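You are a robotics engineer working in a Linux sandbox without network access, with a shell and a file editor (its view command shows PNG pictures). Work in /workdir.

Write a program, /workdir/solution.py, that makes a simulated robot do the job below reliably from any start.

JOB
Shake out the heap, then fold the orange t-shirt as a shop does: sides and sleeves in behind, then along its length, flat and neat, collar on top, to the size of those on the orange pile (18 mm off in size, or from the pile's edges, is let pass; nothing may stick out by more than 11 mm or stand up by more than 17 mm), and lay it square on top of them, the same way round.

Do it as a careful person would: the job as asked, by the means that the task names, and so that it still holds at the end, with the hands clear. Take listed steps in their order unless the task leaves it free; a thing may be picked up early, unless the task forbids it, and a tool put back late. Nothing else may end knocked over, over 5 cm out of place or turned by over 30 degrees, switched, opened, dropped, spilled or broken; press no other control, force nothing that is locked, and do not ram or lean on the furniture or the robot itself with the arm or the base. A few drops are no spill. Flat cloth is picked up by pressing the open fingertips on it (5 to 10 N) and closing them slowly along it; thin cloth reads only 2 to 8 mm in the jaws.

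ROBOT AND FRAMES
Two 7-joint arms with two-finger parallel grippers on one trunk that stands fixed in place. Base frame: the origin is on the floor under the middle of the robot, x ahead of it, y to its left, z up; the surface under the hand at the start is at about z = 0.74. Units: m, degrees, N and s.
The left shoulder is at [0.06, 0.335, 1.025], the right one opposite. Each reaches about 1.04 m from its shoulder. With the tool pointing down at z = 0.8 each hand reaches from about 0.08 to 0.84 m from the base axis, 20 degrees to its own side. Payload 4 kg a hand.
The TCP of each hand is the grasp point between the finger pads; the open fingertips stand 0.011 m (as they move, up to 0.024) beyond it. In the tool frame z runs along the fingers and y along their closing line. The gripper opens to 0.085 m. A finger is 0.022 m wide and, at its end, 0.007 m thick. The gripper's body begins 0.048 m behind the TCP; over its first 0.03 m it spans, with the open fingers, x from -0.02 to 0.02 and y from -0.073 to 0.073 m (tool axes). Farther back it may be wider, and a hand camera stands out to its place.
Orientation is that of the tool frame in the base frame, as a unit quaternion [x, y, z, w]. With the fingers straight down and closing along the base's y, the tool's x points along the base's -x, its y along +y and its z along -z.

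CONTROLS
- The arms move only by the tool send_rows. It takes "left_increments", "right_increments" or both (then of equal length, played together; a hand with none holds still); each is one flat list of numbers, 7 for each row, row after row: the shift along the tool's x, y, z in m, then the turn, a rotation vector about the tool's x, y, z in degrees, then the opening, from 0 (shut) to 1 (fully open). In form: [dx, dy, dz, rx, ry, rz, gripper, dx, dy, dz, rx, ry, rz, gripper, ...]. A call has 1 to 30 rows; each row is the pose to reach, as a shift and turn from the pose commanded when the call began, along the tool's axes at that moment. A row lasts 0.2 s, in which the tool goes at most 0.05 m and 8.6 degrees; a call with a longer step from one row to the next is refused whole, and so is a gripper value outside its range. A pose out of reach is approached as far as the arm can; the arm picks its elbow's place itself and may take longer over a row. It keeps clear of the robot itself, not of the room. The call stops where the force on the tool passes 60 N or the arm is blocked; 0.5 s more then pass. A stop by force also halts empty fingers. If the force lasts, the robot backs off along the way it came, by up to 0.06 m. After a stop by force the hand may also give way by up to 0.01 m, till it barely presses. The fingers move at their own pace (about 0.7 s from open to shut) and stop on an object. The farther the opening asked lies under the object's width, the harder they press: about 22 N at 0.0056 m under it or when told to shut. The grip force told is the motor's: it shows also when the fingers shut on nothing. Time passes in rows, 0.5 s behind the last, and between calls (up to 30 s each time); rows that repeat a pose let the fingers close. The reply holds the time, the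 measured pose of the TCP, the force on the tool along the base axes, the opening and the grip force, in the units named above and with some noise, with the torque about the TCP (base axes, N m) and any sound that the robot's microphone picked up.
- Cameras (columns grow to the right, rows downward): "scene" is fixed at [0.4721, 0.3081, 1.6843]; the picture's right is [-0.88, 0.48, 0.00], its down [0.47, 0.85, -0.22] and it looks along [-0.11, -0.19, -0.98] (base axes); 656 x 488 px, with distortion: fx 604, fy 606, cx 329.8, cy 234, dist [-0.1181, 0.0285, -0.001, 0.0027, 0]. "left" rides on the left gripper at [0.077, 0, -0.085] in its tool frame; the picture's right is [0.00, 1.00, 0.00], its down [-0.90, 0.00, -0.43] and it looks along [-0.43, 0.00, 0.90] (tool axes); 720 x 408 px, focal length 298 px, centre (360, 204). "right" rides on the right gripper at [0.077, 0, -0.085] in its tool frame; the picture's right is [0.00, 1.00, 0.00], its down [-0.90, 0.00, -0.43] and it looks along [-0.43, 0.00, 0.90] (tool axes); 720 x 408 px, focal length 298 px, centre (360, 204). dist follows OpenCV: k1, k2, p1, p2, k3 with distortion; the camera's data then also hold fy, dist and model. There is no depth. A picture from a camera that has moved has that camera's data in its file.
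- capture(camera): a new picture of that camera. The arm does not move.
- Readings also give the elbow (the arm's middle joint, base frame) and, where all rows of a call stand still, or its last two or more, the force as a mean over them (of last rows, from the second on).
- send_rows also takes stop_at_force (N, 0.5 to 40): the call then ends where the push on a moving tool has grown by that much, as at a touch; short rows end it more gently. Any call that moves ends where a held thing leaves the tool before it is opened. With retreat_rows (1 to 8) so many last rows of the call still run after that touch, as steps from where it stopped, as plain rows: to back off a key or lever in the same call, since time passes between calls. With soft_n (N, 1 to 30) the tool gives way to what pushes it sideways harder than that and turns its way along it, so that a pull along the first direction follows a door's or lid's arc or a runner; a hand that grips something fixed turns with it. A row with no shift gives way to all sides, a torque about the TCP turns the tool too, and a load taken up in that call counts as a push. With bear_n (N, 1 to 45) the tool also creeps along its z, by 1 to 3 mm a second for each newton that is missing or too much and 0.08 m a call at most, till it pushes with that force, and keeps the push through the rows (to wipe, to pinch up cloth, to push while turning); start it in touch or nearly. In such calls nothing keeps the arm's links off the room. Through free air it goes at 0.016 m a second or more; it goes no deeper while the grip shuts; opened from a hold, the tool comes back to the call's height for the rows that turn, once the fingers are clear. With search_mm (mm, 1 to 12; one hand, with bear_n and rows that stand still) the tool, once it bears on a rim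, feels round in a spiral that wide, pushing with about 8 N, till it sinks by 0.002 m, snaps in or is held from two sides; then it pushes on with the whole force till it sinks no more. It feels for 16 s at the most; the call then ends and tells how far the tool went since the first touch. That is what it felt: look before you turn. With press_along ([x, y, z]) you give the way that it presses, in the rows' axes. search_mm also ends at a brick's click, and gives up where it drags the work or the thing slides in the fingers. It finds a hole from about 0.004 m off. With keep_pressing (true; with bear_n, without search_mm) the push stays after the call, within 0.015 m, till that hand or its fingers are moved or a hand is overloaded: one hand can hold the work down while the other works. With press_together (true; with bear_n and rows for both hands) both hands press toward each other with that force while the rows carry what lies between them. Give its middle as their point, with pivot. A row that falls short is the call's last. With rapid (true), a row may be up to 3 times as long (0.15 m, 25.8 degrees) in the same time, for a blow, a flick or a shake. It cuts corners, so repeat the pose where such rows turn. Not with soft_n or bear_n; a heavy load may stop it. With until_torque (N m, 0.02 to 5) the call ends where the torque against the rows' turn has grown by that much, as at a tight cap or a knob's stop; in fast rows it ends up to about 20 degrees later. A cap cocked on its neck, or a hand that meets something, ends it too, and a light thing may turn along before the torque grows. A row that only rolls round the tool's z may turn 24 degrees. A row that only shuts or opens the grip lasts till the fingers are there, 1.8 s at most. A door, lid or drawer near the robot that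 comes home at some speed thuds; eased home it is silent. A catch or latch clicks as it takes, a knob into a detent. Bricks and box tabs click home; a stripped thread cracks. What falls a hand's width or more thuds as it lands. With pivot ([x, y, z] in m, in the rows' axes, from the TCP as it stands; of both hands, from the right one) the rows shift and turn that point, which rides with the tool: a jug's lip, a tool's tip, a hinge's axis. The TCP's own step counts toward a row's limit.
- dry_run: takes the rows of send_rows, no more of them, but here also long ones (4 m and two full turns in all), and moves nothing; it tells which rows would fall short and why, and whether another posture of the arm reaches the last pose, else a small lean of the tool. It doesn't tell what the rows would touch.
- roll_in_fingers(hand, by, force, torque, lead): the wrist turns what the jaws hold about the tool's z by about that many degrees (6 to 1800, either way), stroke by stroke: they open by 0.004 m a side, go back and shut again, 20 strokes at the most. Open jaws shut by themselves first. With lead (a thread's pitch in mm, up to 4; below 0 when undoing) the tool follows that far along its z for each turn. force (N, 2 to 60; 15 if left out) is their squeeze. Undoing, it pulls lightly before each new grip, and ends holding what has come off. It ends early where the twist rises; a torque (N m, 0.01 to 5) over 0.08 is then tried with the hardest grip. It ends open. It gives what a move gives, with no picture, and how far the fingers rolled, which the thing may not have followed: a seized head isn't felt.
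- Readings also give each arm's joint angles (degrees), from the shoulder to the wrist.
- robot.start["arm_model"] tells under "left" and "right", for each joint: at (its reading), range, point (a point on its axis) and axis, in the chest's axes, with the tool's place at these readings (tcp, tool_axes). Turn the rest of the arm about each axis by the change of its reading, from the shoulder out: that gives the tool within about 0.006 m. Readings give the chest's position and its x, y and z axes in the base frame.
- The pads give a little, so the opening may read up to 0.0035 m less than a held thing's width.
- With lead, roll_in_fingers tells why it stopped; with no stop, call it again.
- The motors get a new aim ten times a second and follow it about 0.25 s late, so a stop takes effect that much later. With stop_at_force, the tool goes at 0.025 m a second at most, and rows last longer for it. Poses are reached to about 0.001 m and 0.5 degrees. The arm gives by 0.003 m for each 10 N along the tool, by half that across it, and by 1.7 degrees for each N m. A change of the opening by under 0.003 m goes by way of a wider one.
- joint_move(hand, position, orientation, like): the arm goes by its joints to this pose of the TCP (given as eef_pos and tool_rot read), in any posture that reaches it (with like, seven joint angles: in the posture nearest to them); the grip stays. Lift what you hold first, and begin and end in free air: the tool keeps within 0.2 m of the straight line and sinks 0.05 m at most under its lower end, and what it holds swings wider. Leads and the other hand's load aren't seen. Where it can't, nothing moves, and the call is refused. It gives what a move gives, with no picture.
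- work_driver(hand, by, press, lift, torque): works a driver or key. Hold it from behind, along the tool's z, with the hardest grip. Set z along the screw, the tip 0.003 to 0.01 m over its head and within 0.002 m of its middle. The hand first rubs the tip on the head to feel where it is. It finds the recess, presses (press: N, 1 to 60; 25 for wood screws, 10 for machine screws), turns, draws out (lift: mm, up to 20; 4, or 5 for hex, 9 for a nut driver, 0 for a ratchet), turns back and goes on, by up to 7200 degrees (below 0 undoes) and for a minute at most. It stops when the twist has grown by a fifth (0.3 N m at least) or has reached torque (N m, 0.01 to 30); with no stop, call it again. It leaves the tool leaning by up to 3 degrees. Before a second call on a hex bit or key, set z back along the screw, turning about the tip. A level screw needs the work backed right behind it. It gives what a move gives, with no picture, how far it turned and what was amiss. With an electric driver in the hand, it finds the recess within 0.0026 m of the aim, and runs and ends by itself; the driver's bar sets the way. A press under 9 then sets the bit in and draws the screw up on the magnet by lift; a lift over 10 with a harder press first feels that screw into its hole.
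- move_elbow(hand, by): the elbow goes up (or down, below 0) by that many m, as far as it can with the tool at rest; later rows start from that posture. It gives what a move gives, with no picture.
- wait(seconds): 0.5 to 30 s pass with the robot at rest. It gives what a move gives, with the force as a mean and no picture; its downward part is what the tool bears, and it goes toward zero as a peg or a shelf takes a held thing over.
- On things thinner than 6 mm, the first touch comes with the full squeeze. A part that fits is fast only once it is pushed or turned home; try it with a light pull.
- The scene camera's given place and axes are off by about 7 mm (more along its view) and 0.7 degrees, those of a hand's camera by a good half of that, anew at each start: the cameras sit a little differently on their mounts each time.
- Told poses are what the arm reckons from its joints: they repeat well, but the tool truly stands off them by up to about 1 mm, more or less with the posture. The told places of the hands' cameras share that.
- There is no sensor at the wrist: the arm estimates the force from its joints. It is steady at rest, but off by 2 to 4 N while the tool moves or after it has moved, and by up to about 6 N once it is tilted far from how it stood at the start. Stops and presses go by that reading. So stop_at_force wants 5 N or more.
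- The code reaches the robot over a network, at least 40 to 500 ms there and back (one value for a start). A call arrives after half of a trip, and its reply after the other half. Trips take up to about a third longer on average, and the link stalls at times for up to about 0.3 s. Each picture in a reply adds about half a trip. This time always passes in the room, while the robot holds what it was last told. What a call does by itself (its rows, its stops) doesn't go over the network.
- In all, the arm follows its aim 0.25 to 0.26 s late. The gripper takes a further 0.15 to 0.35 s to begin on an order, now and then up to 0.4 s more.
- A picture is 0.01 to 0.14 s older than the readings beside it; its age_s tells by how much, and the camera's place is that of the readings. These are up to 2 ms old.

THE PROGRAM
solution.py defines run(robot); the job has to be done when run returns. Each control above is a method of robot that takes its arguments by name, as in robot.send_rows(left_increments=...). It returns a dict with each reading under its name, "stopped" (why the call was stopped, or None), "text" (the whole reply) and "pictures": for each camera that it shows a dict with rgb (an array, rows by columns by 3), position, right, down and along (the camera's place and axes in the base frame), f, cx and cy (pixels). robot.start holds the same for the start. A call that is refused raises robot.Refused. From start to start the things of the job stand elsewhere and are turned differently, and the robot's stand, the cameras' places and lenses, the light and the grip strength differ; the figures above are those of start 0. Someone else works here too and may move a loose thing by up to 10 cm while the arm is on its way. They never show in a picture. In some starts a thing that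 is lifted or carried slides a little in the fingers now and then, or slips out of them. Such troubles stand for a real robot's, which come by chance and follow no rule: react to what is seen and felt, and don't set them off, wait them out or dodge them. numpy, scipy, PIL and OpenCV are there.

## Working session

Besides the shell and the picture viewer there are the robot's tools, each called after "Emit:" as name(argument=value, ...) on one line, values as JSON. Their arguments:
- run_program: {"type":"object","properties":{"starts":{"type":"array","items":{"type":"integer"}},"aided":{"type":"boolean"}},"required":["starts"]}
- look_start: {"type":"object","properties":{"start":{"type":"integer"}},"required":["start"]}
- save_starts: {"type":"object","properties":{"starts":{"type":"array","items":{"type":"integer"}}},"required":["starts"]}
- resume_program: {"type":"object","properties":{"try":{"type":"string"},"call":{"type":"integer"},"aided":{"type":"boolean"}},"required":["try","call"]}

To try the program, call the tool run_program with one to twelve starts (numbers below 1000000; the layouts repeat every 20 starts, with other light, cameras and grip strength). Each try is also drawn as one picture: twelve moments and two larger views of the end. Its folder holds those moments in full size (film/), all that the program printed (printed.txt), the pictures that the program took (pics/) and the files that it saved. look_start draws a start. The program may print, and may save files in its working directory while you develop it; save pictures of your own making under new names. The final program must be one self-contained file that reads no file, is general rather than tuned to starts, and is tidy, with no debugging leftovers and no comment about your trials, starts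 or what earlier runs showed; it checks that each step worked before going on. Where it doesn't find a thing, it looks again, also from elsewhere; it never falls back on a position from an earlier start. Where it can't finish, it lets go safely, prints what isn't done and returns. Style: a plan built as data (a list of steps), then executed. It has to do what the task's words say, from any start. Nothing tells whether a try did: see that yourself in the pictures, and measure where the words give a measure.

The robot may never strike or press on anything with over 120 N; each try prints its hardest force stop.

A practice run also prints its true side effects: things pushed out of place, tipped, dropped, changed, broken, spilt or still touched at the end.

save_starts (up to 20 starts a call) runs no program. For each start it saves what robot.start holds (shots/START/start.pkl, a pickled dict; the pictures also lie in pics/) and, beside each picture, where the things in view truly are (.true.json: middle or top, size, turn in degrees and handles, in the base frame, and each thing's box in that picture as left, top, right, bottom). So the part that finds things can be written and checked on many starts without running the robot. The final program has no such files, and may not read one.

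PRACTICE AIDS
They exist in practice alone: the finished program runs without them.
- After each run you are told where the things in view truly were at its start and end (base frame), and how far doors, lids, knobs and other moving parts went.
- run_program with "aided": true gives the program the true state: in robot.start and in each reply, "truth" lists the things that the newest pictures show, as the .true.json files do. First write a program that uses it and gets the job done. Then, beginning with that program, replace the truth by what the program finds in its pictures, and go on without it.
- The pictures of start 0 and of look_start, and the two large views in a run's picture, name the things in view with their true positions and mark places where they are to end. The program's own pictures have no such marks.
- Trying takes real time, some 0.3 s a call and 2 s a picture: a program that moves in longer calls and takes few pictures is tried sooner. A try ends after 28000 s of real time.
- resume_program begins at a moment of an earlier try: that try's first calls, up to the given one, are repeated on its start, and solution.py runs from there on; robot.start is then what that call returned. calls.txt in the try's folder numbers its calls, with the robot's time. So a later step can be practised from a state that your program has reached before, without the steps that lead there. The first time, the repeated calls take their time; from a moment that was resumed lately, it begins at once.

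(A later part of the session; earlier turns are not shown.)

```bash
cd /workdir/dev; cat core/c_1cloth.py
```

```text
# ---------------------------------------------------------------- handling cloth

FINGER_WIDTH = 0.022
NIP_OPENING = 0.45
NIP_HALF = NIP_OPENING * HALF_JAW
YAW_RANGE = {"left": (-290, -40), "right": (-280, 0)}


@dataclass
class Bite:
    """A place on the cloth's edge and the way out there; how much to take; how far the jaws may be turned off it."""
    edge: np.ndarray
    outward: np.ndarray
    depth: float = 0.028
    play: float = 15.0
    lean: tuple = (0.0, 0.0)
    yaw: float = None
    height: float = 0.0


def touching(hand, spot, yaw, play, wish=(0.0, 0.0)):
    """The easiest pose within `play` of `yaw` in which both fingertips touch a level surface at `spot`."""
    choices = {}
    for turn in np.linspace(-play, play, 13):
        try:
            lean = level_lean(hand, spot, yaw + turn, wish)
        except Trouble:
            continue
        angle, axis = lean.magnitude(), lean.apply(-UP)
        if angle < 1.0 and YAW_RANGE[hand][0] <= yaw + turn <= YAW_RANGE[hand][1]:
            corner = min(1.0, 4 * angle) * FINGER_WIDTH / 2 * (np.cos(angle) * unit(flat(axis)) + np.sin(angle) * UP)
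            cost = np.linalg.norm(np.degrees(angle) * unit(axis[:2]) - wish) + abs(turn) * (0.25 + 25 / play)
            choices[cost] = Pose(spot + corner, yaw + turn, lean, NIP_OPENING)
    if not choices:
        raise Trouble(f"the {hand} hand cannot touch the table at {np.round(spot[:2], 2)}")
    return choices[min(choices)]


def stand_off(hand, pose):
    """A pose over this one, drawn back if the hand leans: there the other arm is passed low."""
    tip = pose.tip + 0.06 * UP - 0.12 * flat(pose.lean.apply(-UP))
    return replace(pose, tip=tip, lean=least_lean(hand, tip, pose.lean))


class Hands(Arms):
    """Takes up, shakes and lets go of cloth."""

    def __init__(self, robot):
        super().__init__(robot)
        self.outer_finger = dict.fromkeys(HANDS, 1.0)

    def holding(self):
        return [hand for hand in HANDS if self.holds(hand)]

    def span(self):
        return np.linalg.norm(self.tip("left") - self.tip("right"))

    def aim(self, hand, bite, tilt):
        """The pose of the open jaws on the table at a bite, and the way to the outer finger."""
        near = bite.yaw or np.clip(bearing(bite.edge - SHOULDER[hand][:2]) - 180, -200, -100)
        yaw = nearest_yaw(bite.outward, near)
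        pose = touching(hand, above(bite.edge + (NIP_HALF - bite.depth) * bite.outward, bite.height), yaw, bite.play, bite.lean)
        outward = heading(bearing(bite.outward) + pose.yaw - yaw)
        return replace(pose, lean=pointing(-outward, tilt) * pose.lean), outward

    def come_down(self, poses, short):
        """Comes from above to `short` before the poses, along the fingers."""
        self.ease(poses)
        poses = {hand: replace(pose, tip=pose.tip - short * pose.lean.apply(-UP)) for hand, pose in poses.items()}
        self.move({hand: vars(stand_off(hand, pose)) for hand, pose in poses.items()},
                  *({hand: vars(replace(pose, tip=pose.tip + up * UP)) for hand, pose in poses.items()} for up in (0.04, 0)))

    def pinch(self, bites, force, tilt):
        """Presses the open fingertips on the cloth. The inner finger stays put while the outer one sweeps the edge to it."""
        poses, outward = {}, {}
        for hand, bite in bites.items():
            poses[hand], outward[hand] = self.aim(hand, bite, tilt)
            self.outer_finger[hand] = np.sign(poses[hand].rot.apply([0, 1, 0])[:2] @ outward[hand])
        self.come_down(poses, 0.012)
        shut = {hand: dict(tip=self.tip(hand) - NIP_HALF * flat(outward[hand]), lean=self.pose[hand].lean, grip=0.0)
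                for hand in bites}
        self.send(self.rows([{"rows": 4}, {"rows": 4, **shut}, {"rows": 2}], 0.04, 8), bear_n=force)

    def nip(self, bites, force=7.0, tilt=0.0):
        """Takes the bites. A hand that gets too little cloth to hold tries again, farther in."""
        self.pinch(bites, force, tilt)
        for deeper in 0.005, 0.01:
            thin = {hand: replace(bite, depth=bite.depth + deeper) for hand, bite in bites.items() if self.width(hand) < 0.0018}
            if thin:
                self.release(thin)
                self.pinch(thin, 10, tilt)
        self.check_hold(bites)

    def shifted(self, hand, by):
        tip = self.tip(hand) + by
        return dict(tip=tip, lean=least_lean(hand, tip, self.pose[hand].lean, farthest=0.71))

    def shake(self, by=0.06, times=2):
        hands = self.holding()
        self.move(*({hand: self.shifted(hand, -drop * UP) for hand in hands} for drop in (by, 0) * times),
                  step=0.14, rapid=True)

    def release(self, hands, sweep=0.012):
        """Opens with the inner finger at rest, so that the outer one strokes the edge flat, and lifts."""
        outward = {hand: unit(flat(self.pose[hand].rot.apply([0, self.outer_finger[hand], 0]))) for hand in hands}
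        away = {hand: (NIP_HALF + sweep) * outward[hand] for hand in hands}
        self.move({"rows": 4, **{hand: {**self.shifted(hand, NIP_HALF * outward[hand]), "grip": NIP_OPENING} for hand in hands}},
                  {"rows": 2, **{hand: self.shifted(hand, away[hand] + 0.003 * UP) for hand in hands}},
                  {hand: self.shifted(hand, away[hand] + 0.09 * UP) for hand in hands})

    def turn_over(self, ends, leans, rise=0.5, rows=12):
        """Carries the held edge over to `ends` as a page is turned. The hands turn so that the edge does not twist."""
        starts, goals = {hand: self.pose[hand] for hand in ends}, {}
        for hand, start in starts.items():
            skew = start.yaw - nearest_yaw(ends[hand] - start.tip, start.yaw)
            goal = replace(start, yaw=start.yaw - 2 * skew, lean=least_lean(hand, ends[hand], leans[hand]))
            goals[hand] = replace(goal, tip=ends[hand] + FINGER_WIDTH / 2 * abs(goal.rot.apply([1, 0, 0])[2]) * UP)

        def leg(part):
            changes = {}
            for hand, start in starts.items():
                pose, way = start.toward(goals[hand], part), goals[hand].tip - start.tip
                tip = start.tip + way * (1 - np.cos(np.pi * part)) / 2 + rise * np.linalg.norm(way) * np.sin(np.pi * part) * UP
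                changes[hand] = dict(tip=tip, yaw=pose.yaw, lean=least_lean(hand, tip, pose.lean))
            return changes

        self.move(*(leg(k / rows) for k in range(1, rows + 1)))

    def slide(self, path, force=11.0):
        """Presses the fingertips on the cloth in the first poses of `path` and slides it over the table through the others."""
        first, *others = ({hand: replace(pose, grip=0.3) for hand, pose in poses.items()} for poses in path)
        self.come_down(first, 0.008)
        self.send(self.rows([{"rows": 10, **{hand: {} for hand in first}}], 0.015, 8), bear_n=force)
        off = {hand: self.tip(hand) - pose.tip - self.pushed_in[hand] * UP for hand, pose in first.items()}
        self.move(*({hand: vars(replace(pose, tip=pose.tip + off[hand])) for hand, pose in poses.items()} for poses in others),
                  step=0.02, turn=4)
        self.move({hand: self.shifted(hand, 0.025 * UP) for hand in first},
                  {hand: vars(stand_off(hand, replace(self.pose[hand], tip=self.tip(hand) + 0.025 * UP))) for hand in first})

    def slip_off(self, way):
        """Opens, the lower fingers keeping their height, and nudges the freed edge toward `way` so that it falls flat."""
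        hands = self.holding()
        clear = {hand: NIP_HALF * abs(self.pose[hand].rot.apply([0, 1, 0])[2]) * UP for hand in hands}
        self.move({"rows": 4, **{hand: {**self.shifted(hand, clear[hand]), "grip": NIP_OPENING} for hand in hands}},
                  {"rows": 3, **{hand: self.shifted(hand, clear[hand] + 0.03 * flat(way) + 0.008 * UP) for hand in hands}},
                  {hand: self.shifted(hand, 0.04 * flat(way) + 0.09 * UP) for hand in hands})

    def pull_taut(self, most):
        """Parts the hands until the cloth between them pulls, and gives the span with a little slack."""
        apart = unit(self.tip("left") - self.tip("right")) * max(0.0, most - self.span()) / 2
        leg = {"left": dict(tip=self.tip("left") + apart), "right": dict(tip=self.tip("right") - apart)}
        self.send(self.rows([leg], 0.006, 8), stop_at_force=6)
        self.check_hold(HANDS)
        return self.span() - 0.012


class Pair:
    """Poses of two hands that hold the ends of one edge of the cloth and keep it from twisting."""

    def __init__(self, hands, span):
        self.span = span
        turn = bearing(hands.tip("left") - hands.tip("right")) - 90
        self.yaw = {hand: hands.pose[hand].yaw - turn for hand in HANDS}

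    def at(self, frame, along, height, lean=UPRIGHT, level=False):
        leg = {}
        for hand, side in zip(HANDS, (1, -1)):
            yaw = np.clip(self.yaw[hand] + bearing(frame.along), -250, -110)
            tip = above(frame.world(along, side * self.span / 2), height)
            pose = touching(hand, tip, yaw, 24) if level else Pose(tip, yaw, least_lean(hand, tip, lean), 0.0)
            leg[hand] = {**vars(pose), "grip": 0.0}
        return leg
```

```bash
cd /workdir/dev; cat core/a_arms.py core/b_eye.py
```

```text
"""Shake out a heaped t-shirt, fold it as a shop does and lay it square on the pile."""
from contextlib import suppress
from dataclasses import dataclass, replace
from functools import cached_property
from typing import Callable

import cv2
import numpy as np
from scipy import ndimage
from scipy.optimize import least_squares
from scipy.spatial.transform import Rotation
from scipy.stats import theilslopes

HANDS = ("left", "right")
SHOULDER = {"left": np.array([0.06, 0.335, 1.025]), "right": np.array([0.06, -0.335, 1.025])}
UPPER_ARM, FOREARM, WRIST_TO_TIP = 0.421, 0.314, 0.332
NEAREST = 0.28
EASY_BEND = 105
TCP_TO_TIP = 0.022
TIP_TO_CAMERA = np.array([0.077, 0.0, -0.107])
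HALF_JAW = 0.0425
GIVE_PER_NEWTON = 0.0003
TABLE = 0.74
UP = np.array([0.0, 0.0, 1.0])
UPRIGHT = Rotation.identity()


class Trouble(Exception):
    """A step did not work."""


def vec(*values):
    return np.array(values, float)


def unit(v):
    return np.asarray(v, float) / (np.linalg.norm(v) + 1e-12)


def left_of(v):
    return vec(-v[1], v[0])


def heading(degrees):
    return vec(np.cos(np.radians(degrees)), np.sin(np.radians(degrees)))


def bearing(v):
    return np.degrees(np.arctan2(v[1], v[0]))


def above(xy, height):
    return vec(xy[0], xy[1], TABLE + height)


def flat(xy):
    return vec(xy[0], xy[1], 0.0)


def pointing(way, degrees):
    """The lean that swings the fingertips from straight down toward `way`."""
    return Rotation.from_rotvec(np.radians(degrees) * np.cross(unit(flat(way)), UP))


# ---------------------------------------------------------------- the arms

@dataclass
class Pose:
    """The shut fingertips' place; the tool's turn about the vertical, its lean and its opening."""
    tip: np.ndarray
    yaw: float
    lean: Rotation
    grip: float

    @property
    def rot(self):
        return self.lean * Rotation.from_euler("z", self.yaw, degrees=True) * Rotation.from_quat([0, 1, 0, 0])

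    @property
    def tcp(self):
        return self.tip - TCP_TO_TIP * self.rot.apply(UP)

    def toward(self, other, part):
        lean = self.lean * Rotation.from_rotvec(part * (self.lean.inv() * other.lean).as_rotvec())
        return Pose(self.tip + part * (other.tip - self.tip), self.yaw + part * (other.yaw - self.yaw),
                    lean, self.grip + part * (other.grip - self.grip))


def highest_elbow(wrist):
    """Where the elbow is at its highest; both it and the wrist are reckoned from the shoulder."""
    reach, out = np.linalg.norm(wrist), unit(wrist)
    along = (UPPER_ARM ** 2 - FOREARM ** 2 + reach ** 2) / (2 * reach)
    return along * out + np.sqrt(max(0.0, UPPER_ARM ** 2 - along ** 2)) * unit(UP - out * out[2])


def stretch(hand, tip, axis):
    """How far the wrist is from the shoulder, and how far it is bent with the elbow up."""
    wrist = tip - WRIST_TO_TIP * axis - SHOULDER[hand]
    return np.linalg.norm(wrist), np.degrees(np.arccos(np.clip(unit(wrist - highest_elbow(wrist)) @ axis, -1, 1)))


def least_lean(hand, tip, start=UPRIGHT, way=None, farthest=0.7, most_bend=114):
    """The least further lean, outward or toward `way`, with which the arm reaches `tip` at ease, or else the easiest."""
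    out = (tip - SHOULDER[hand])[:2]
    way = out if way is None else way * np.sign(way @ out)
    sense = -1 if stretch(hand, tip, start.apply(-UP))[0] < NEAREST else 1
    choices = {}
    for degrees in range(0, 75 * sense, sense):
        lean = pointing(way, degrees) * start
        reach, bend = stretch(hand, tip, lean.apply(-UP))
        if NEAREST <= reach <= farthest and bend <= most_bend:
            choices[bend] = lean
            if bend <= EASY_BEND:
                break
    if not choices:
        raise Trouble(f"the {hand} hand cannot reach {np.round(tip, 2)}")
    return choices[min(choices)]


def level_lean(hand, tip, yaw, wish):
    """The lean that keeps both fingertips at the same height, as near as may be to `wish` (a way times degrees)."""
    return least_lean(hand, tip, pointing(heading(yaw), heading(yaw) @ wish), heading(yaw), 0.685, EASY_BEND)


def nearest_yaw(closing, near):
    """The yaw nearest to `near` at which the jaws close along `closing`."""
    return (bearing(closing) - near) % 180 + near - 90


class Arms:
    """Moves the hands through legs. A leg gives, for each hand, the fields of Pose that change."""

    def __init__(self, robot):
        self.robot = robot
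        self.reply = robot.start
        self.pose = {}
        self.pushed_in = dict.fromkeys(HANDS, 0.0)
        for hand in HANDS:
            width = self.width(hand)
            self.measure(hand, -90.0, min(1.0, width / (2 * HALF_JAW)) if width > 0.015 else 0.0)

    def measure(self, hand, near_yaw, grip):
        rot = Rotation.from_quat(self.reply[hand + "_tool_rot"])
        axis = rot.apply(UP)
        lean = pointing(axis[:2], np.degrees(np.arccos(np.clip(-axis[2], -1, 1))))
        yaw = (bearing((lean.inv() * rot).apply([-1, 0, 0])) - near_yaw + 180) % 360 + near_yaw - 180
        self.pose[hand] = Pose(np.array(self.reply[hand + "_eef_pos"]) + TCP_TO_TIP * axis, yaw, lean, grip)

    def tip(self, hand):
        return self.pose[hand].tip.copy()

    def width(self, hand):
        return self.reply[hand + "_gripper_width"]

    def holds(self, hand):
        return self.pose[hand].grip == 0 and self.width(hand) > 0.0007

    def check_hold(self, hands):
        for hand in hands:
            if not self.holds(hand):
                raise Trouble(f"the {hand} hand has no cloth in it")

    def rows(self, legs, step, turn):
        """Cuts the legs into rows, each a Pose for every hand that moves."""
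        now = {hand: self.pose[hand] for hand in HANDS if any(hand in leg for leg in legs)}
        rows = []
        for leg in legs:
            goal, count = {}, leg.get("rows", 1)
            for hand, pose in now.items():
                change = dict(leg.get(hand, {}))
                if "tip" in change and "lean" not in change:
                    change["lean"] = least_lean(hand, change["tip"])
                goal[hand] = replace(pose, **change)
                swing = np.degrees((pose.lean.inv() * goal[hand].lean).magnitude())
                angle = np.hypot(abs(goal[hand].yaw - pose.yaw), swing) + 0.3 * min(swing, abs(goal[hand].yaw - pose.yaw))
                way = np.linalg.norm(goal[hand].tip - pose.tip) + TCP_TO_TIP * np.radians(swing)
                count = max(count, int(np.ceil(way / leg.get("step", step))), int(np.ceil(angle / turn)))
            rows += [{hand: now[hand].toward(goal[hand], k / count) for hand in now} for k in range(1, count + 1)]
            now = goal
        return rows

    def send(self, rows, **options):
        """One call of send_rows. Tells whether the hands came to its last row."""
        increments = {}
        for hand in rows[0]:
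            rot = self.pose[hand].rot
            origin, back = self.pose[hand].tcp + self.pushed_in[hand] * rot.apply(UP), rot.inv()
            increments[hand + "_increments"] = [
                float(value) for row in rows for value in
                (*back.apply(row[hand].tcp - origin), *(back * row[hand].rot).as_rotvec(degrees=True), row[hand].grip)]
        self.reply = self.robot.send_rows(**increments, **options)
        arrived = not self.reply["stopped"]
        for hand, goal in rows[-1].items():
            self.measure(hand, (self.pose[hand].yaw + goal.yaw) / 2, goal.grip)
            self.pushed_in[hand] = GIVE_PER_NEWTON * options.get("bear_n", 0.0)
            arrived = arrived and np.linalg.norm(self.tip(hand) - goal.tip) < 0.015
        return arrived

    def move(self, *legs, step=0.048, turn=8.2, **options):
        """Plays the legs. After a stop in mid-air with the cloth still in hand it goes on, twice at most."""
        rows, stops = self.rows(legs, step, turn), 0
        while rows:
            part, rows = rows[:30], rows[30:]
            held = [hand for hand in part[0] if self.holds(hand) and all(row[hand].grip == 0 for row in part)]
            arrived = self.send(part, **options)
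            self.check_hold(held)
            if not arrived:
                stops += 1
                low = min(self.tip(hand)[2] for hand in part[0]) < TABLE + 0.15
                if stops > 2 or low or not held or not self.reply["stopped"]:
                    raise Trouble(f"a move fell short ({self.reply['stopped'] or 'out of reach'})")
                gaps = [sum(np.linalg.norm(row[hand].tip - self.tip(hand)) for hand in row) for row in part]
                rest = part[int(np.argmin(gaps)):] + rows
                rows = self.rows([{hand: vars(pose) for hand, pose in rest[0].items()}], step / 2, turn) + rest[1:]

    def ease(self, hands=HANDS):
        """Turns back a wrist that has flipped over, and raises an elbow that has drifted out to the side."""
        for hand in hands:
            joints = np.array(self.reply[hand + "_joint angles"])
            if joints[5] < -30 and self.tip(hand)[2] > TABLE + 0.2:
                like = vec(*joints[:4], joints[4] % 360 - 180, -joints[5], joints[6] % 360 - 180).tolist()
                with suppress(self.robot.Refused):
                    self.reply = self.robot.joint_move(hand=hand, position=list(self.reply[hand + "_eef_pos"]),
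                                                       orientation=list(self.reply[hand + "_tool_rot"]), like=like)
            pose, elbow = self.pose[hand], self.reply[hand + "_elbow"] - SHOULDER[hand]
            top = highest_elbow(pose.tip - WRIST_TO_TIP * pose.rot.apply(UP) - SHOULDER[hand])
            if np.linalg.norm(top - elbow) > 0.04 and top[2] > elbow[2] + 0.002:
                with suppress(self.robot.Refused):
                    self.reply = self.robot.move_elbow(hand=hand, by=float(top[2] - elbow[2] + 0.01))

    def camera_at(self, hand, xy, height, yaw=-90.0, tipped=14):
        """The change that puts the hand's camera over `xy`, with the open fingers out of its way."""
        lean = start = pointing(heading(yaw + 180), tipped)
        for _ in range(3):
            tip = above(xy, height) - Pose(None, yaw, lean, 1.0).rot.apply(TIP_TO_CAMERA)
            lean = least_lean(hand, tip, start)
        return dict(tip=tip, yaw=yaw, lean=lean, grip=1.0)


# ---------------------------------------------------------------- seeing

CELL = 0.002
GRID = np.stack(np.meshgrid(np.arange(0.08, 1.0, CELL), np.arange(-0.4, 0.78, CELL), indexing="ij"), -1)
OPEN_FINGER = np.array([(180, 230), (280, 230), (280, 310), (240, 408), (0, 408), (0, 300), (110, 290)])
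MOUNT_SCATTER = np.array([0.004, 0.004, 0.006, 0.007, 0.007, 0.007])
SHEET_HEIGHT = 0.004


class Photo:
    """A hand camera's picture. Its tones are log red/green, green/blue and brightness against the bare table."""

    def __init__(self, picture):
        self.camera = picture
        light = np.log(cv2.GaussianBlur(picture["rgb"].astype(np.float32), (0, 0), 0.7) + 4)
        tone = np.dstack([light[..., 0] - light[..., 1], light[..., 1] - light[..., 2], light[..., 0]])
        near_fingers = np.zeros(tone.shape[:2], np.uint8)
        for finger in OPEN_FINGER, OPEN_FINGER * [-1, 1] + [tone.shape[1], 0]:
            cv2.fillPoly(near_fingers, [finger.astype(np.int32)], 1)
        plain = tone[(near_fingers == 0) & (tone[..., 0] + tone[..., 1] < 0.6)]
        self.tone = tone - np.median(plain[plain[:, 2] >= np.median(plain[:, 2])], axis=0)
        fingers = (near_fingers > 0) & (self.tone[..., 2] < -0.8) & ~is_orange(self.tone)
        self.free = ~ndimage.binary_dilation(ndimage.binary_opening(fingers), iterations=5)

    @cached_property
    def weave(self):
        """The fine grain of the picture, at even contrast."""
        light = np.log(self.camera["rgb"].astype(np.float32).sum(axis=2) + 8)
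        grain = cv2.GaussianBlur(light, (0, 0), 0.7) - cv2.GaussianBlur(light, (0, 0), 3)
        return grain / np.sqrt(cv2.GaussianBlur(grain ** 2, (0, 0), 3) + 1e-5)

    def pixels(self, points, mount):
        """The rows and columns of points of the base frame. `mount` is how far the camera sits shifted and turned."""
        camera = self.camera
        axes = np.array([camera["right"], camera["down"], camera["along"]])
        local = ((points - camera["position"]) @ axes.T - mount[:3]) @ Rotation.from_rotvec(mount[3:]).as_matrix()
        scale = camera["f"] / np.maximum(local[..., 2], 1e-3)
        return camera["cy"] - 0.5 + scale * local[..., 1], camera["cx"] - 0.5 + scale * local[..., 0]


def is_orange(tone):
    return (tone[..., 0] > 0.24) & (tone[..., 1] > 0.25) & (tone[..., 2] > -1.7)


def widened(mask, by):
    return ndimage.distance_transform_edt(~mask) * CELL <= by if mask.any() else mask


def fit_line(points):
    """Slope and offset of the line that most of the points follow."""
    if len(points) < 8:
        raise Trouble("an edge of the shirt is not where it should be")
    return np.array(theilslopes(points[:, 1], points[:, 0], method="joint")[:2])


@dataclass
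class Frame:
    """A place on the table, with a direction along it; across is to its left."""
    origin: np.ndarray
    along: np.ndarray

    @property
    def across(self):
        return left_of(self.along)

    def world(self, along, across):
        return self.origin + along * self.along + across * self.across

    def local(self, xy):
        return (xy - self.origin) @ np.array([self.along, self.across]).T

    def halfway(self, other):
        return Frame((self.origin + other.origin) / 2, unit(self.along + other.along))

    def is_near(self, other, distance, degrees):
        return np.linalg.norm(self.origin - other.origin) < distance and self.along @ other.along > np.cos(np.radians(degrees))


class TopView:
    """Hand camera pictures laid onto a level plane, as maps over GRID."""

    def __init__(self, height):
        self.points = np.dstack([GRID, np.full(GRID.shape[:2], TABLE + height)])
        self.tone = np.zeros(self.points.shape, np.float32)
        self.seen = np.zeros(GRID.shape[:2], bool)

    def add(self, photo, mount):
        row, column = (np.clip(v, -9, 9999).astype(np.float32) for v in photo.pixels(self.points, mount))
        new = (cv2.remap(photo.free.astype(np.uint8), column, row, cv2.INTER_NEAREST) > 0) & ~self.seen
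        self.tone[new] = cv2.remap(photo.tone, column, row, cv2.INTER_LINEAR, borderMode=cv2.BORDER_REPLICATE)[new]
        self.seen |= new

    def patches(self, within=True):
        """The separate pieces of orange cloth, the largest first."""
        orange = ndimage.binary_closing(ndimage.binary_opening(is_orange(self.tone) & within), iterations=2)
        labels, count = ndimage.label(ndimage.binary_fill_holes(orange))
        sizes = np.bincount(labels.ravel(), minlength=count + 1)[1:] * CELL ** 2
        return [Patch(self, labels == k + 1) for k in np.argsort(-sizes) if sizes[k] > 0.008]

    def border(self, axis, start, end, strip):
        """The first straight edge that crosses `strip` of the other axis, going from `start` toward `end`."""
        ticks, others = (GRID[:, 0, 0], GRID[0, :, 1])[::1 - 2 * axis]
        tone, seen = (np.swapaxes(a, 0, axis)[:, (others > strip[0]) & (others < strip[1])] for a in (self.tone, self.seen))
        steps = np.abs(tone[4:] - tone[:-4]).sum(axis=2) * (seen[4:] & seen[:-4])
        strength, ticks = np.median(steps, axis=1), ticks[2:-2]
        found = ticks[(strength > 0.15) & ((ticks - start) * (ticks - end) < 0)]
        return found[np.argmin(abs(found - start))] + np.sign(end - start) * 2 * CELL if len(found) else end


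class Patch:
    """One piece of cloth as seen from above."""

    def __init__(self, view, mask):
        self.view, self.mask = view, mask
        self.points = GRID[mask]
        self.area = len(self.points) * CELL ** 2
        contour = max(cv2.findContours(mask.astype(np.uint8), cv2.RETR_EXTERNAL, cv2.CHAIN_APPROX_NONE)[0], key=len)
        self.outline = GRID[contour[:, 0, 1], contour[:, 0, 0]]
        self.out_of_sight = GRID[ndimage.binary_dilation(mask, iterations=3) & ~view.seen]

    @cached_property
    def lettering(self):
        """The dark part of the print on the chest."""
        inner = ~widened(~self.mask, 0.008)
        hue, light = self.view.tone[inner][:, :2].sum(axis=1), self.view.tone[inner][:, 2]
        return GRID[inner][(hue < 0.6 * np.median(hue)) & (light < np.median(light) - 0.3)]

    def shows_print(self):
        return len(self.lettering) > 200

    def tip(self, way):
        return self.outline[np.argmax(self.outline @ way)]

    def ends(self):
        """The two points that lie farthest apart, the right one first."""
        way = max((heading(degrees) for degrees in range(0, 180, 3)), key=lambda v: np.ptp(self.outline @ v))
        return self.tip(-way), self.tip(way)

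    def outward(self, tip):
        return unit(tip - self.points[np.linalg.norm(self.points - tip, axis=1) < 0.05].mean(axis=0))

    def is_corner(self, tip):
        """Whether two long straight edges meet at this point of the outline, as they do at the hem but not at a sleeve."""
        outline = np.roll(self.outline, -np.argmin(np.linalg.norm(self.outline - tip, axis=1)), axis=0) - tip
        arms = [arm[:np.argmax(np.linalg.norm(arm, axis=1) > 0.18) + 1] for arm in (outline, outline[::-1])]
        return all(abs(arm @ left_of(unit(arm[-1]))).max() < 0.0215 for arm in arms)

    def edge(self, frame, way, low, high):
        """The outermost points toward `way` (along, across in the frame), over a stretch of the other axis."""
        axis = int(abs(way[1]))
        local = frame.local(self.points)
        slices = (local[abs(local[:, 1 - axis] - at) < 1.5 * CELL] for at in np.arange(low, high, 2 * CELL))
        points = [part[np.argmax(part @ way)] for part in slices if len(part)]
        if not points:
            raise Trouble("an edge of the shirt is not where it should be")
        return np.array(points)

    def box(self, way):
        """The frame at the middle of the smallest box round it, along the side nearest to `way`, and its size."""
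        angle = cv2.minAreaRect(self.outline.astype(np.float32) * 1000)[2]
        frame = Frame(vec(0, 0), max((heading(angle + 90 * k) for k in range(4)), key=lambda v: v @ way))
        local = frame.local(self.outline)
        return Frame(frame.world(*(local.min(axis=0) + local.max(axis=0)) / 2), frame.along), np.ptp(local, axis=0) + CELL

    def rectangle(self, way):
        """The frame at the middle of the rectangle that its edges follow, along `way`, and its size."""
        frame, size = self.box(way)
        for _ in range(2):
            ends = [fit_line(self.edge(frame, vec(end, 0), -0.4 * size[1], 0.4 * size[1])[:, ::-1]) for end in (-1, 1)]
            sides = [fit_line(self.edge(frame, vec(0, side), -0.4 * size[0], 0.4 * size[0])) for side in (-1, 1)]
            slopes, offsets = np.transpose([ends, sides], (2, 0, 1))
            turn = (slopes[1].sum() - slopes[0, 0]) / 3
            frame = Frame(frame.world(*offsets.mean(axis=1)), unit(frame.along + turn * frame.across))
            size = np.diff(offsets)[:, 0] + CELL
        return frame, size

    def sticks_out(self, frame, size):
        return (abs(frame.local(self.outline)) - size / 2).max()

    def hem(self, way):
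        """The frame at the middle of a straight hem at the end toward `way`, along the shirt."""
        corners = [self.tip(way + side * left_of(way)) for side in (1, -1)]
        frame = Frame(np.mean(corners, axis=0), left_of(unit(corners[0] - corners[1])))
        width = np.linalg.norm(corners[0] - corners[1])
        if not 0.30 < width < 0.39:
            return None
        end = self.edge(frame, vec(-1, 0), -0.45 * width, 0.45 * width)
        sides = np.vstack([self.edge(frame, vec(0, side), 0.02, 0.17) for side in (1, -1)])
        if np.ptp(end[:, 0]) > 0.025 or np.abs(abs(sides[:, 1]) - width / 2).max() > 0.035:
            return None
        return frame


def fit_mount(photos, shirt):
    """How the camera sits on its mount: so that its pictures of the spread shirt's outline agree best."""
    rim = GRID[widened(shirt.mask, 0.012) & widened(~shirt.mask, 0.012)]
    points = np.column_stack([rim, np.full(len(rim), TABLE + SHEET_HEIGHT)])
    maps = [cv2.GaussianBlur(np.clip(photo.tone[..., :2].sum(axis=2), 0.25, 0.75), (0, 0), 2.0) for photo in photos]
    weights = np.array([ndimage.map_coordinates(1.0 * ndimage.binary_erosion(photo.free, iterations=10),
                                                photo.pixels(points, np.zeros(6)), order=0) for photo in photos])

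    def misfit(scaled):
        mount = (scaled - 1) * MOUNT_SCATTER
        seen = np.array([ndimage.map_coordinates(image, photo.pixels(points, mount), order=1, mode="nearest")
                         for photo, image in zip(photos, maps)])
        mean = (seen * weights).sum(axis=0) / np.maximum(weights.sum(axis=0), 1)
        return np.concatenate([((seen - mean) * weights).ravel(), 0.08 * (scaled - 1)])

    return (least_squares(misfit, np.ones(6), loss="soft_l1", f_scale=0.1, diff_step=0.01).x - 1) * MOUNT_SCATTER


def relief(photos, mount, patch, base):
    """The heights over `base`, all over a patch but its rim, at which two pictures of its weave agree."""
    window = ndimage.find_objects(patch.mask.astype(int))[0]
    inner = ~widened(~patch.mask, 0.008)[window]
    heights = np.arange(-0.006, 0.065, 0.001)
    aside = flat(left_of(unit(np.subtract(photos[0].camera["position"], photos[1].camera["position"]))))

    def misfit(height, slip):
        points = np.dstack([GRID[window], np.full(inner.shape, TABLE + base + height)])
        first, second = (ndimage.map_coordinates(photo.weave, photo.pixels(points + half * slip * aside, mount), order=1)
                         for photo, half in zip(photos, (-0.5, 0.5)))
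        return ndimage.gaussian_filter(np.minimum((first - second) ** 2, 2.5), 0.0045 / CELL)

    trials = (np.array([misfit(height, slip) for height in heights]) for slip in np.linspace(-0.003, 0.003, 9))
    misfits = min(trials, key=lambda trial: trial.min(axis=0)[inner].mean())
    sure = inner & (misfits.min(axis=0) < 0.45)
    if sure.sum() < 500:
        raise Trouble("the cloth's height cannot be made out")
    return ndimage.median_filter(heights[misfits.argmin(axis=0)], 5)[sure]
```

```bash
cd /workdir/dev; cat core/dbg.py; cat replay.py; cat st.py; cat v.py; cat pk.py; cat x15.py; cat b.sh final.sh; ls /workdir; ls /workdir/runs 2>/dev/null | tail -30
```

```text
# ---------------------------------------------------------------- development hooks
import os, pickle, time, traceback
T0 = time.time()
def say(*a):
    with open("log.txt", "a") as f: f.write(" ".join(map(str, a)) + "\n")
class Spy:
    def __init__(s, robot): s.r = robot; s.start = robot.start; s.Refused = robot.Refused; s.n = 0; s.last = robot.start; s.truth = robot.start.get("truth"); s.calls = 0
    def __getattr__(s, name):
        def call(**kw):
            import sys
            rep = getattr(s.r, name)(**kw); s.calls += 1
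            names = [f.name for f in traceback.extract_stack()[:-1] if f.name not in ("call", "send", "move", "<module>", "run", "picture", "photo", "find", "_run_code", "_run_module_as_main", "main", "<listcomp>", "<lambda>", "_run")]
            if name == "capture":
                s.n += 1; s.truth = rep.get("truth")
                if "Mock" not in type(s.r).__name__:
                    pickle.dump({"pic": rep["pictures"][kw["camera"]], "truth": s.truth, "state": {k: v for k, v in s.last.items() if k not in ("pictures", "truth")}}, open(f"cap_{s.n:03d}_{kw['camera']}_{(names or [0])[-1]}.pkl", "wb"))
                t = next((t for t in s.truth or [] if t["name"] == "orange t-shirt"), None)
                say(f"#{s.calls} cap {s.n} {kw['camera']} {'/'.join(names[-3:])}", f"open {t['lies_open']} top {t['top_z']}" if t and "lies_open" in t else "")
            else:
                s.last = rep
                say(f"#{s.calls} r{time.time()-T0:.0f} t{rep['t']:.0f} {'/'.join(names[-3:])} " + " ".join(f"{h[0].upper()}{np.round(rep[h+'_eef_pos'],3).tolist()} w{rep[h+'_gripper_width']*1000:.1f} F{np.linalg.norm(rep[h+'_force']):.0f}" + (f" J{np.round(rep[h+'_joint angles'][4:]).astype(int).tolist()}" if rep[h+'_joint angles'][5] < 0 or abs(rep[h+'_joint angles'][6]) > 160 or name == "joint_move" else "") + (f" E{np.round(rep[h+'_elbow'],2).tolist()}" if name == "move_elbow" or rep[h+'_elbow'][1] < -0.35 else "") for h in HANDS if h + "_increments" in kw or kw.get("hand") == h), ("STOP " + rep["stopped"][:110]) if rep["stopped"] else "", *[l[:200] for l in rep["text"].split("\n") if "out of reach" in l])
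            return rep
        return call
real_run = run
def run(robot):
    try: main(Spy(robot))
    except Exception as e:
        say(traceback.format_exc()); _print("EXC", repr(e)[:100])
def state(j): say("STATE", dict(tr=round(float(j.track.origin[1]), 3), lane=j.lane.origin.round(4).tolist(), lw=round(float(j.lane_width), 3), pile=j.pile.origin.round(4).tolist(), pa=j.pile.along.round(4).tolist(), ps=j.pile_size.round(4).tolist(), mount=j.mount.round(5).tolist()))
def restore(robot, d):
    j = Job(robot); j.lane = Frame(vec(*d["lane"]), AHEAD); j.lane_width = d["lw"]; j.near_edge = d['lane'][0]; j.track = Frame(vec(d['lane'][0], d.get('tr', 0.3)), AHEAD); j.left_border = d['lane'][1] + d['lw'] / 2; j.pile = Frame(vec(*d["pile"]), vec(*d["pa"])); j.pile_size = vec(*d["ps"]); j.mount = vec(*d["mount"]); j.mount_known = True
    return j
S15 = dict(lane=[0.218, 0.336], lw=0.56, pile=[0.3996, -0.0767], pa=[0.9864, 0.1644], ps=[0.2331, 0.2111], mount=[-0.0045, 0.002, 0.0024, -0.001, -0.0016, -0.0042])
def stereo(j, xy, h=0.36):
    for d in (-1, 1): j.photo(vec(*xy) + d * vec(0.035, 0.035) + vec(0, 0.04), h, -90)
def peek(j, tag=""):
    j.robot.capture(camera="scene"); t = next((t for t in j.robot.truth or [] if t["name"] == "orange t-shirt"), None)
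    if t:
        c = np.array(t["own_corners"]); n = np.array(t["neck"]); m = c[:2].mean(0); across = unit(c[0] - c[1]) * np.sign(c[0, 1] - c[1, 1]); down = unit(n - m); nor = unit(np.cross(down, across))
        s = c[2:][np.argsort(-c[2:, 1])]
        say("PEEK", tag, "neck", n.tolist(), "tips(out of plane +x/up, across)", [(int(1000 * (p - m) @ nor), int(1000 * (p - n) @ across)) for p in s], "z", s[:, 2].tolist())
def metrics(j, name):
    s = j.sighting; mm = lambda v: np.round(np.asarray(v) * 1000).astype(int).tolist(); out = {}
    try:
        if name in ("lay_flat", "turn_face_down", "slide_left", "fold_right", "slide_aslant", "fold_left", "slide_straight"):
            f = j.spine(1, -1) if name in ("lay_flat", "turn_face_down", "slide_left", "fold_left", "slide_straight") else j.spine(1)
            out = dict(o=mm(f.origin), b=round(float(bearing(-f.along)), 1), L=mm(j.length(f)), let=len(s.lettering))
            for side in (1, -1): out[side] = [mm(side * np.median(s.edge(f, vec(0, side), a, a + 0.02)[:, 1])) for a in (0.02, 0.12, 0.24, 0.33, 0.42)] + [mm(side * f.local(s.tip(side * f.across))[1])]
            out["hem"] = [mm(np.median(s.edge(f, vec(-1, 0), c - 0.01, c + 0.01)[:, 0])) for c in (-0.085, 0, 0.085)]
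    except Exception as e: out["exc"] = repr(e)[:60]
    if out: say("M", name, out)
_su = Job.heights
def heights(j, patch, base, o):
    h = _su(j, patch, base, o); say("M heights", np.round(np.percentile(h, [10, 50, 90, 99, 99.7]) * 1000).astype(int).tolist(), "sure", round(len(h) / len(patch.points), 2)); return h
Job.heights = heights
_ip = Job.is_packet
def is_packet(j, s, most):
    f, size = s.rectangle(AHEAD); mm = lambda v: np.round(np.asarray(v) * 1000).astype(int).tolist()
    say("M packet", mm(size), "out", mm(s.sticks_out(f, size)), "pile", mm(j.pile_size), "off", mm(j.pile.local(f.origin)), round(float(bearing(f.along) - bearing(j.pile.along)), 1), "over", mm(s.sticks_out(j.pile, j.pile_size + ROUNDING)), "let", len(s.lettering)); return _ip(j, s, most)
Job.is_packet = is_packet
_print = print
def print(*a): say("PRINT", *a)
class Cut(Exception): pass
def instrument(lenient_from=99, tmax=1e9):
    for k, p in enumerate(PLAN):
        def do(j, f=p.do):
            j.robot.job = j
            if j.hands.reply["t"] > tmax and f.__name__ in ("shake_out", "lay_flat", "turn_face_down") or j.hands.reply["t"] > tmax + 330: raise Cut("time")
            say("STEP", f.__name__, "call", j.robot.calls, "t", round(j.hands.reply["t"]))
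            f(j); metrics(j, f.__name__)
            if f.__name__ in ("survey", "shake_out"): state(j)
        def check(j, f=p.check, k=k, nm=p.do.__name__):
            import sys
            fresh = sys._getframe(2).f_code.co_name == "run"
            try: ok = bool(f(j))
            except Trouble as e: ok = False; say("CHECKEXC", repr(e))
            say("CHECK", f.__name__, ok, "" if fresh else "(back)")
            if fresh and k >= lenient_from: return True
            return ok
        do.__name__, check.__name__ = p.do.__name__, p.check.__name__
        p.do, p.check = do, check
"""replay.py run start: feeds an unaided try's pictures to its own solution.py (+dbg hooks) on the mock; writes log.txt and cap_*.pkl into the run's folder"""
import sys,os,glob,json; sys.path.insert(0,'/workdir/dev')
from mock import *; from mont import load as load_png
d=f'/workdir/runs/{sys.argv[1]}_start{sys.argv[2]}'; os.chdir(d)
for f in glob.glob('cap_*')+glob.glob('log.txt'): os.remove(f)
g={}; exec(compile(open('solution.py').read()+open('/workdir/dev/core/dbg.py').read()+'\ndef main(robot):\n    instrument(); real_run(robot)\n','sol','exec'),g)
Fed=type('Fed',(Mock,),{}); m=Fed(int(sys.argv[2])%20); m.quiet=True
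n=sum('capture' in l for l in open('calls.txt'))
pics=iter(sorted(glob.glob('pics/*_left.png'),key=lambda f:int(f.split('/')[-1].split('_')[0]))[1:n+1])
class End(BaseException): pass
def capture(camera):
    f=next(pics,None)
    if f is None: raise End()
    p=load_png(f); real=np.array(p['position']); a,R,_,_=fk('left',m.q['left'])
    if np.linalg.norm(a+R@[.077,0,-.085]-real)>.03: g['say']('OUT OF STEP',f); raise End()
    return {'pictures':{camera:p},'truth':None}
m.capture=capture
try: g['run'](m)
except End: pass
"""st.py run starts: one line per start with the steps, times and outcomes"""
import sys,glob,re
for s in sys.argv[2].split(','):
    for d in sorted(glob.glob(f'/workdir/runs/{sys.argv[1]}_start{s}'),key=lambda d:int(d.split('start')[-1])):
        out=[]; lays=''
        for l in open(d+'/log.txt'):
            if l.startswith('STEP'): w=l.split(); out.append(f"{w[1].replace('fold_','').replace('slide_','s_')}@{w[3]}"); lays=''
            elif l.startswith('CHECK ') and '(back)' not in l: out[-1]+='' if 'True' in l else '!'
            elif l.startswith('PRINT') and 'Not right' not in l: out[-1]+='['+l[6:].strip().split(': ')[-1][:44]+']'
            elif 'draw_out/release' in l: out[-1]+='d'
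            elif 'lay_toward_robot/release' in l: out[-1]+='l'
            elif 'STOP' in l and 'as much as was asked' not in l: out[-1]+='<'+l.split()[0]+' '+l.split('STOP')[1][:30]+'>'
        print(d.split('start')[-1]+':',' '.join(out[1:]))
"""v.py run starts [regex]: metrics, checks and stops of the logs"""
import sys,glob,re
pat=sys.argv[3] if len(sys.argv)>3 else r'^M |^CHECK|^TROUBLE|STOP (?!.*as much as was asked)|Error|Trouble|out of reach|J\['
for s in sys.argv[2].split(','):
    for d in sorted(glob.glob(f'/workdir/runs/{sys.argv[1]}_start{s}')):
        print('==',d[14:])
        for l in open(d+'/log.txt'):
            if re.search(pat,l): print(re.sub(r"['{}]",'',l.rstrip()).replace(', ',' ').replace(': ',':')[:230])
"""pk.py run starts [-l n] : stereo pictures + heights of the stands_up pairs (auto-centred)"""
exec(open('/workdir/dev/hm.py').read().split("if __name__")[0])
ap=argparse.ArgumentParser(); ap.add_argument('run'); ap.add_argument('starts'); ap.add_argument('-H',type=int,default=300); ap.add_argument('-c',type=int,default=6); ap.add_argument('-l',type=int,default=99); ap.add_argument('-k',default='')
a=ap.parse_args(); ims=[]; lab=[]
for s in a.starts.split(','):
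    for d in sorted(glob.glob(f'/workdir/runs/{a.run}_start{s}')):
        fs=sorted(glob.glob(d+'/cap*heights.pkl')); t=open(d+'/log.txt').read(); m=re.findall(r"'mount': (\[[^]]*\])",t)
        mount=np.array(ast.literal_eval(m[-1])) if m else np.array([-0.0045,0.002,0.0024,-0.001,-0.0016,-0.0042]) if s=='15' else np.zeros(6)
        prs=list(zip(fs[::2],fs[1::2]))[-a.l:]
        if a.k: prs=[prs[int(k)] for k in a.k.split(',') if -len(prs)<=int(k)<len(prs)]
        for f1,f2 in prs:
            p1,p2=cap(f1)['pic'],cap(f2)['pic']; z=0.04 if p2['position'][2]>TABLE+0.42 else 0.0; c0=np.array(p2['position'][:2])-(0.04,0.01); b=(c0[0]-.15,c0[0]+.15,c0[1]-.14,c0[1]+.14)
            h,col=relief(p1,p2,b,mount,z0=z,z1=z+0.06); o=ndimage.binary_fill_holes(col[...,2].astype(int)-col[...,0]>55)
            c=cv2.applyColorMap(np.clip((h-z)/0.05*255,0,255).astype(np.uint8),cv2.COLORMAP_TURBO); c[~o]=200
            for i in range(50): c[-8:,i*4:i*4+4]=cv2.applyColorMap(np.uint8([[i*255//50]]),cv2.COLORMAP_TURBO)[0,0]*(i%10!=0)
            oo=ndimage.binary_erosion(o,iterations=6); print(f1.split('/')[-2],f1.split('/')[-1][:7],'h 10/50/90/99',np.round((np.percentile(h[oo],[10,50,90,99])-z)*1000))
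            v=TopView(z+0.014); v.points=np.dstack([*np.meshgrid(np.arange(b[1],b[0],-.001),np.arange(b[3],b[2],-.001),indexing='ij'),np.full(h.shape,TABLE+z+.014)]); r,cc=(x.astype(np.float32) for x in Photo(p2).pixels(v.points,mount))
            ims+=[cv2.remap(p2['rgb'],cc,r,cv2.INTER_CUBIC)[...,::-1].copy(),c]; lab+=[d[14:].replace('_start','s')+' '+f1.split('/')[-1][4:7],'']
mont(ims,min(a.c,len(ims)),a.H,labels=lab)
def main(robot):
    instrument(lenient_from=4, tmax=470); real_run(robot)
#!/bin/bash
# b.sh exp.py : core + dev hooks + experiment -> solution.py
cd /workdir/dev; cat core/[a-c]_*.py core/dbg.py "$@" > /workdir/solution.py; python3 -m py_compile /workdir/solution.py && echo ok; date
#!/bin/bash
cd /workdir/dev; cat core/[a-c]_*.py > /workdir/solution.py; python3 -m py_compile /workdir/solution.py && echo ok; date
__pycache__
dev
pics
runs
shots
solution.py
start0
tmp
052_start48
052_start49
052_start52
052_start53
052_start55
053_start55
054_start61
054_start62
054_start66
054_start67
054_start70
054_start71
054_start73
054_start74
054_start76
054_start77
054_start78
054_start79
055_start100
055_start101
055_start103
055_start104
055_start105
055_start108
055_start109
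055_start112
055_start113
055_start114
055_start115
055_start118
```

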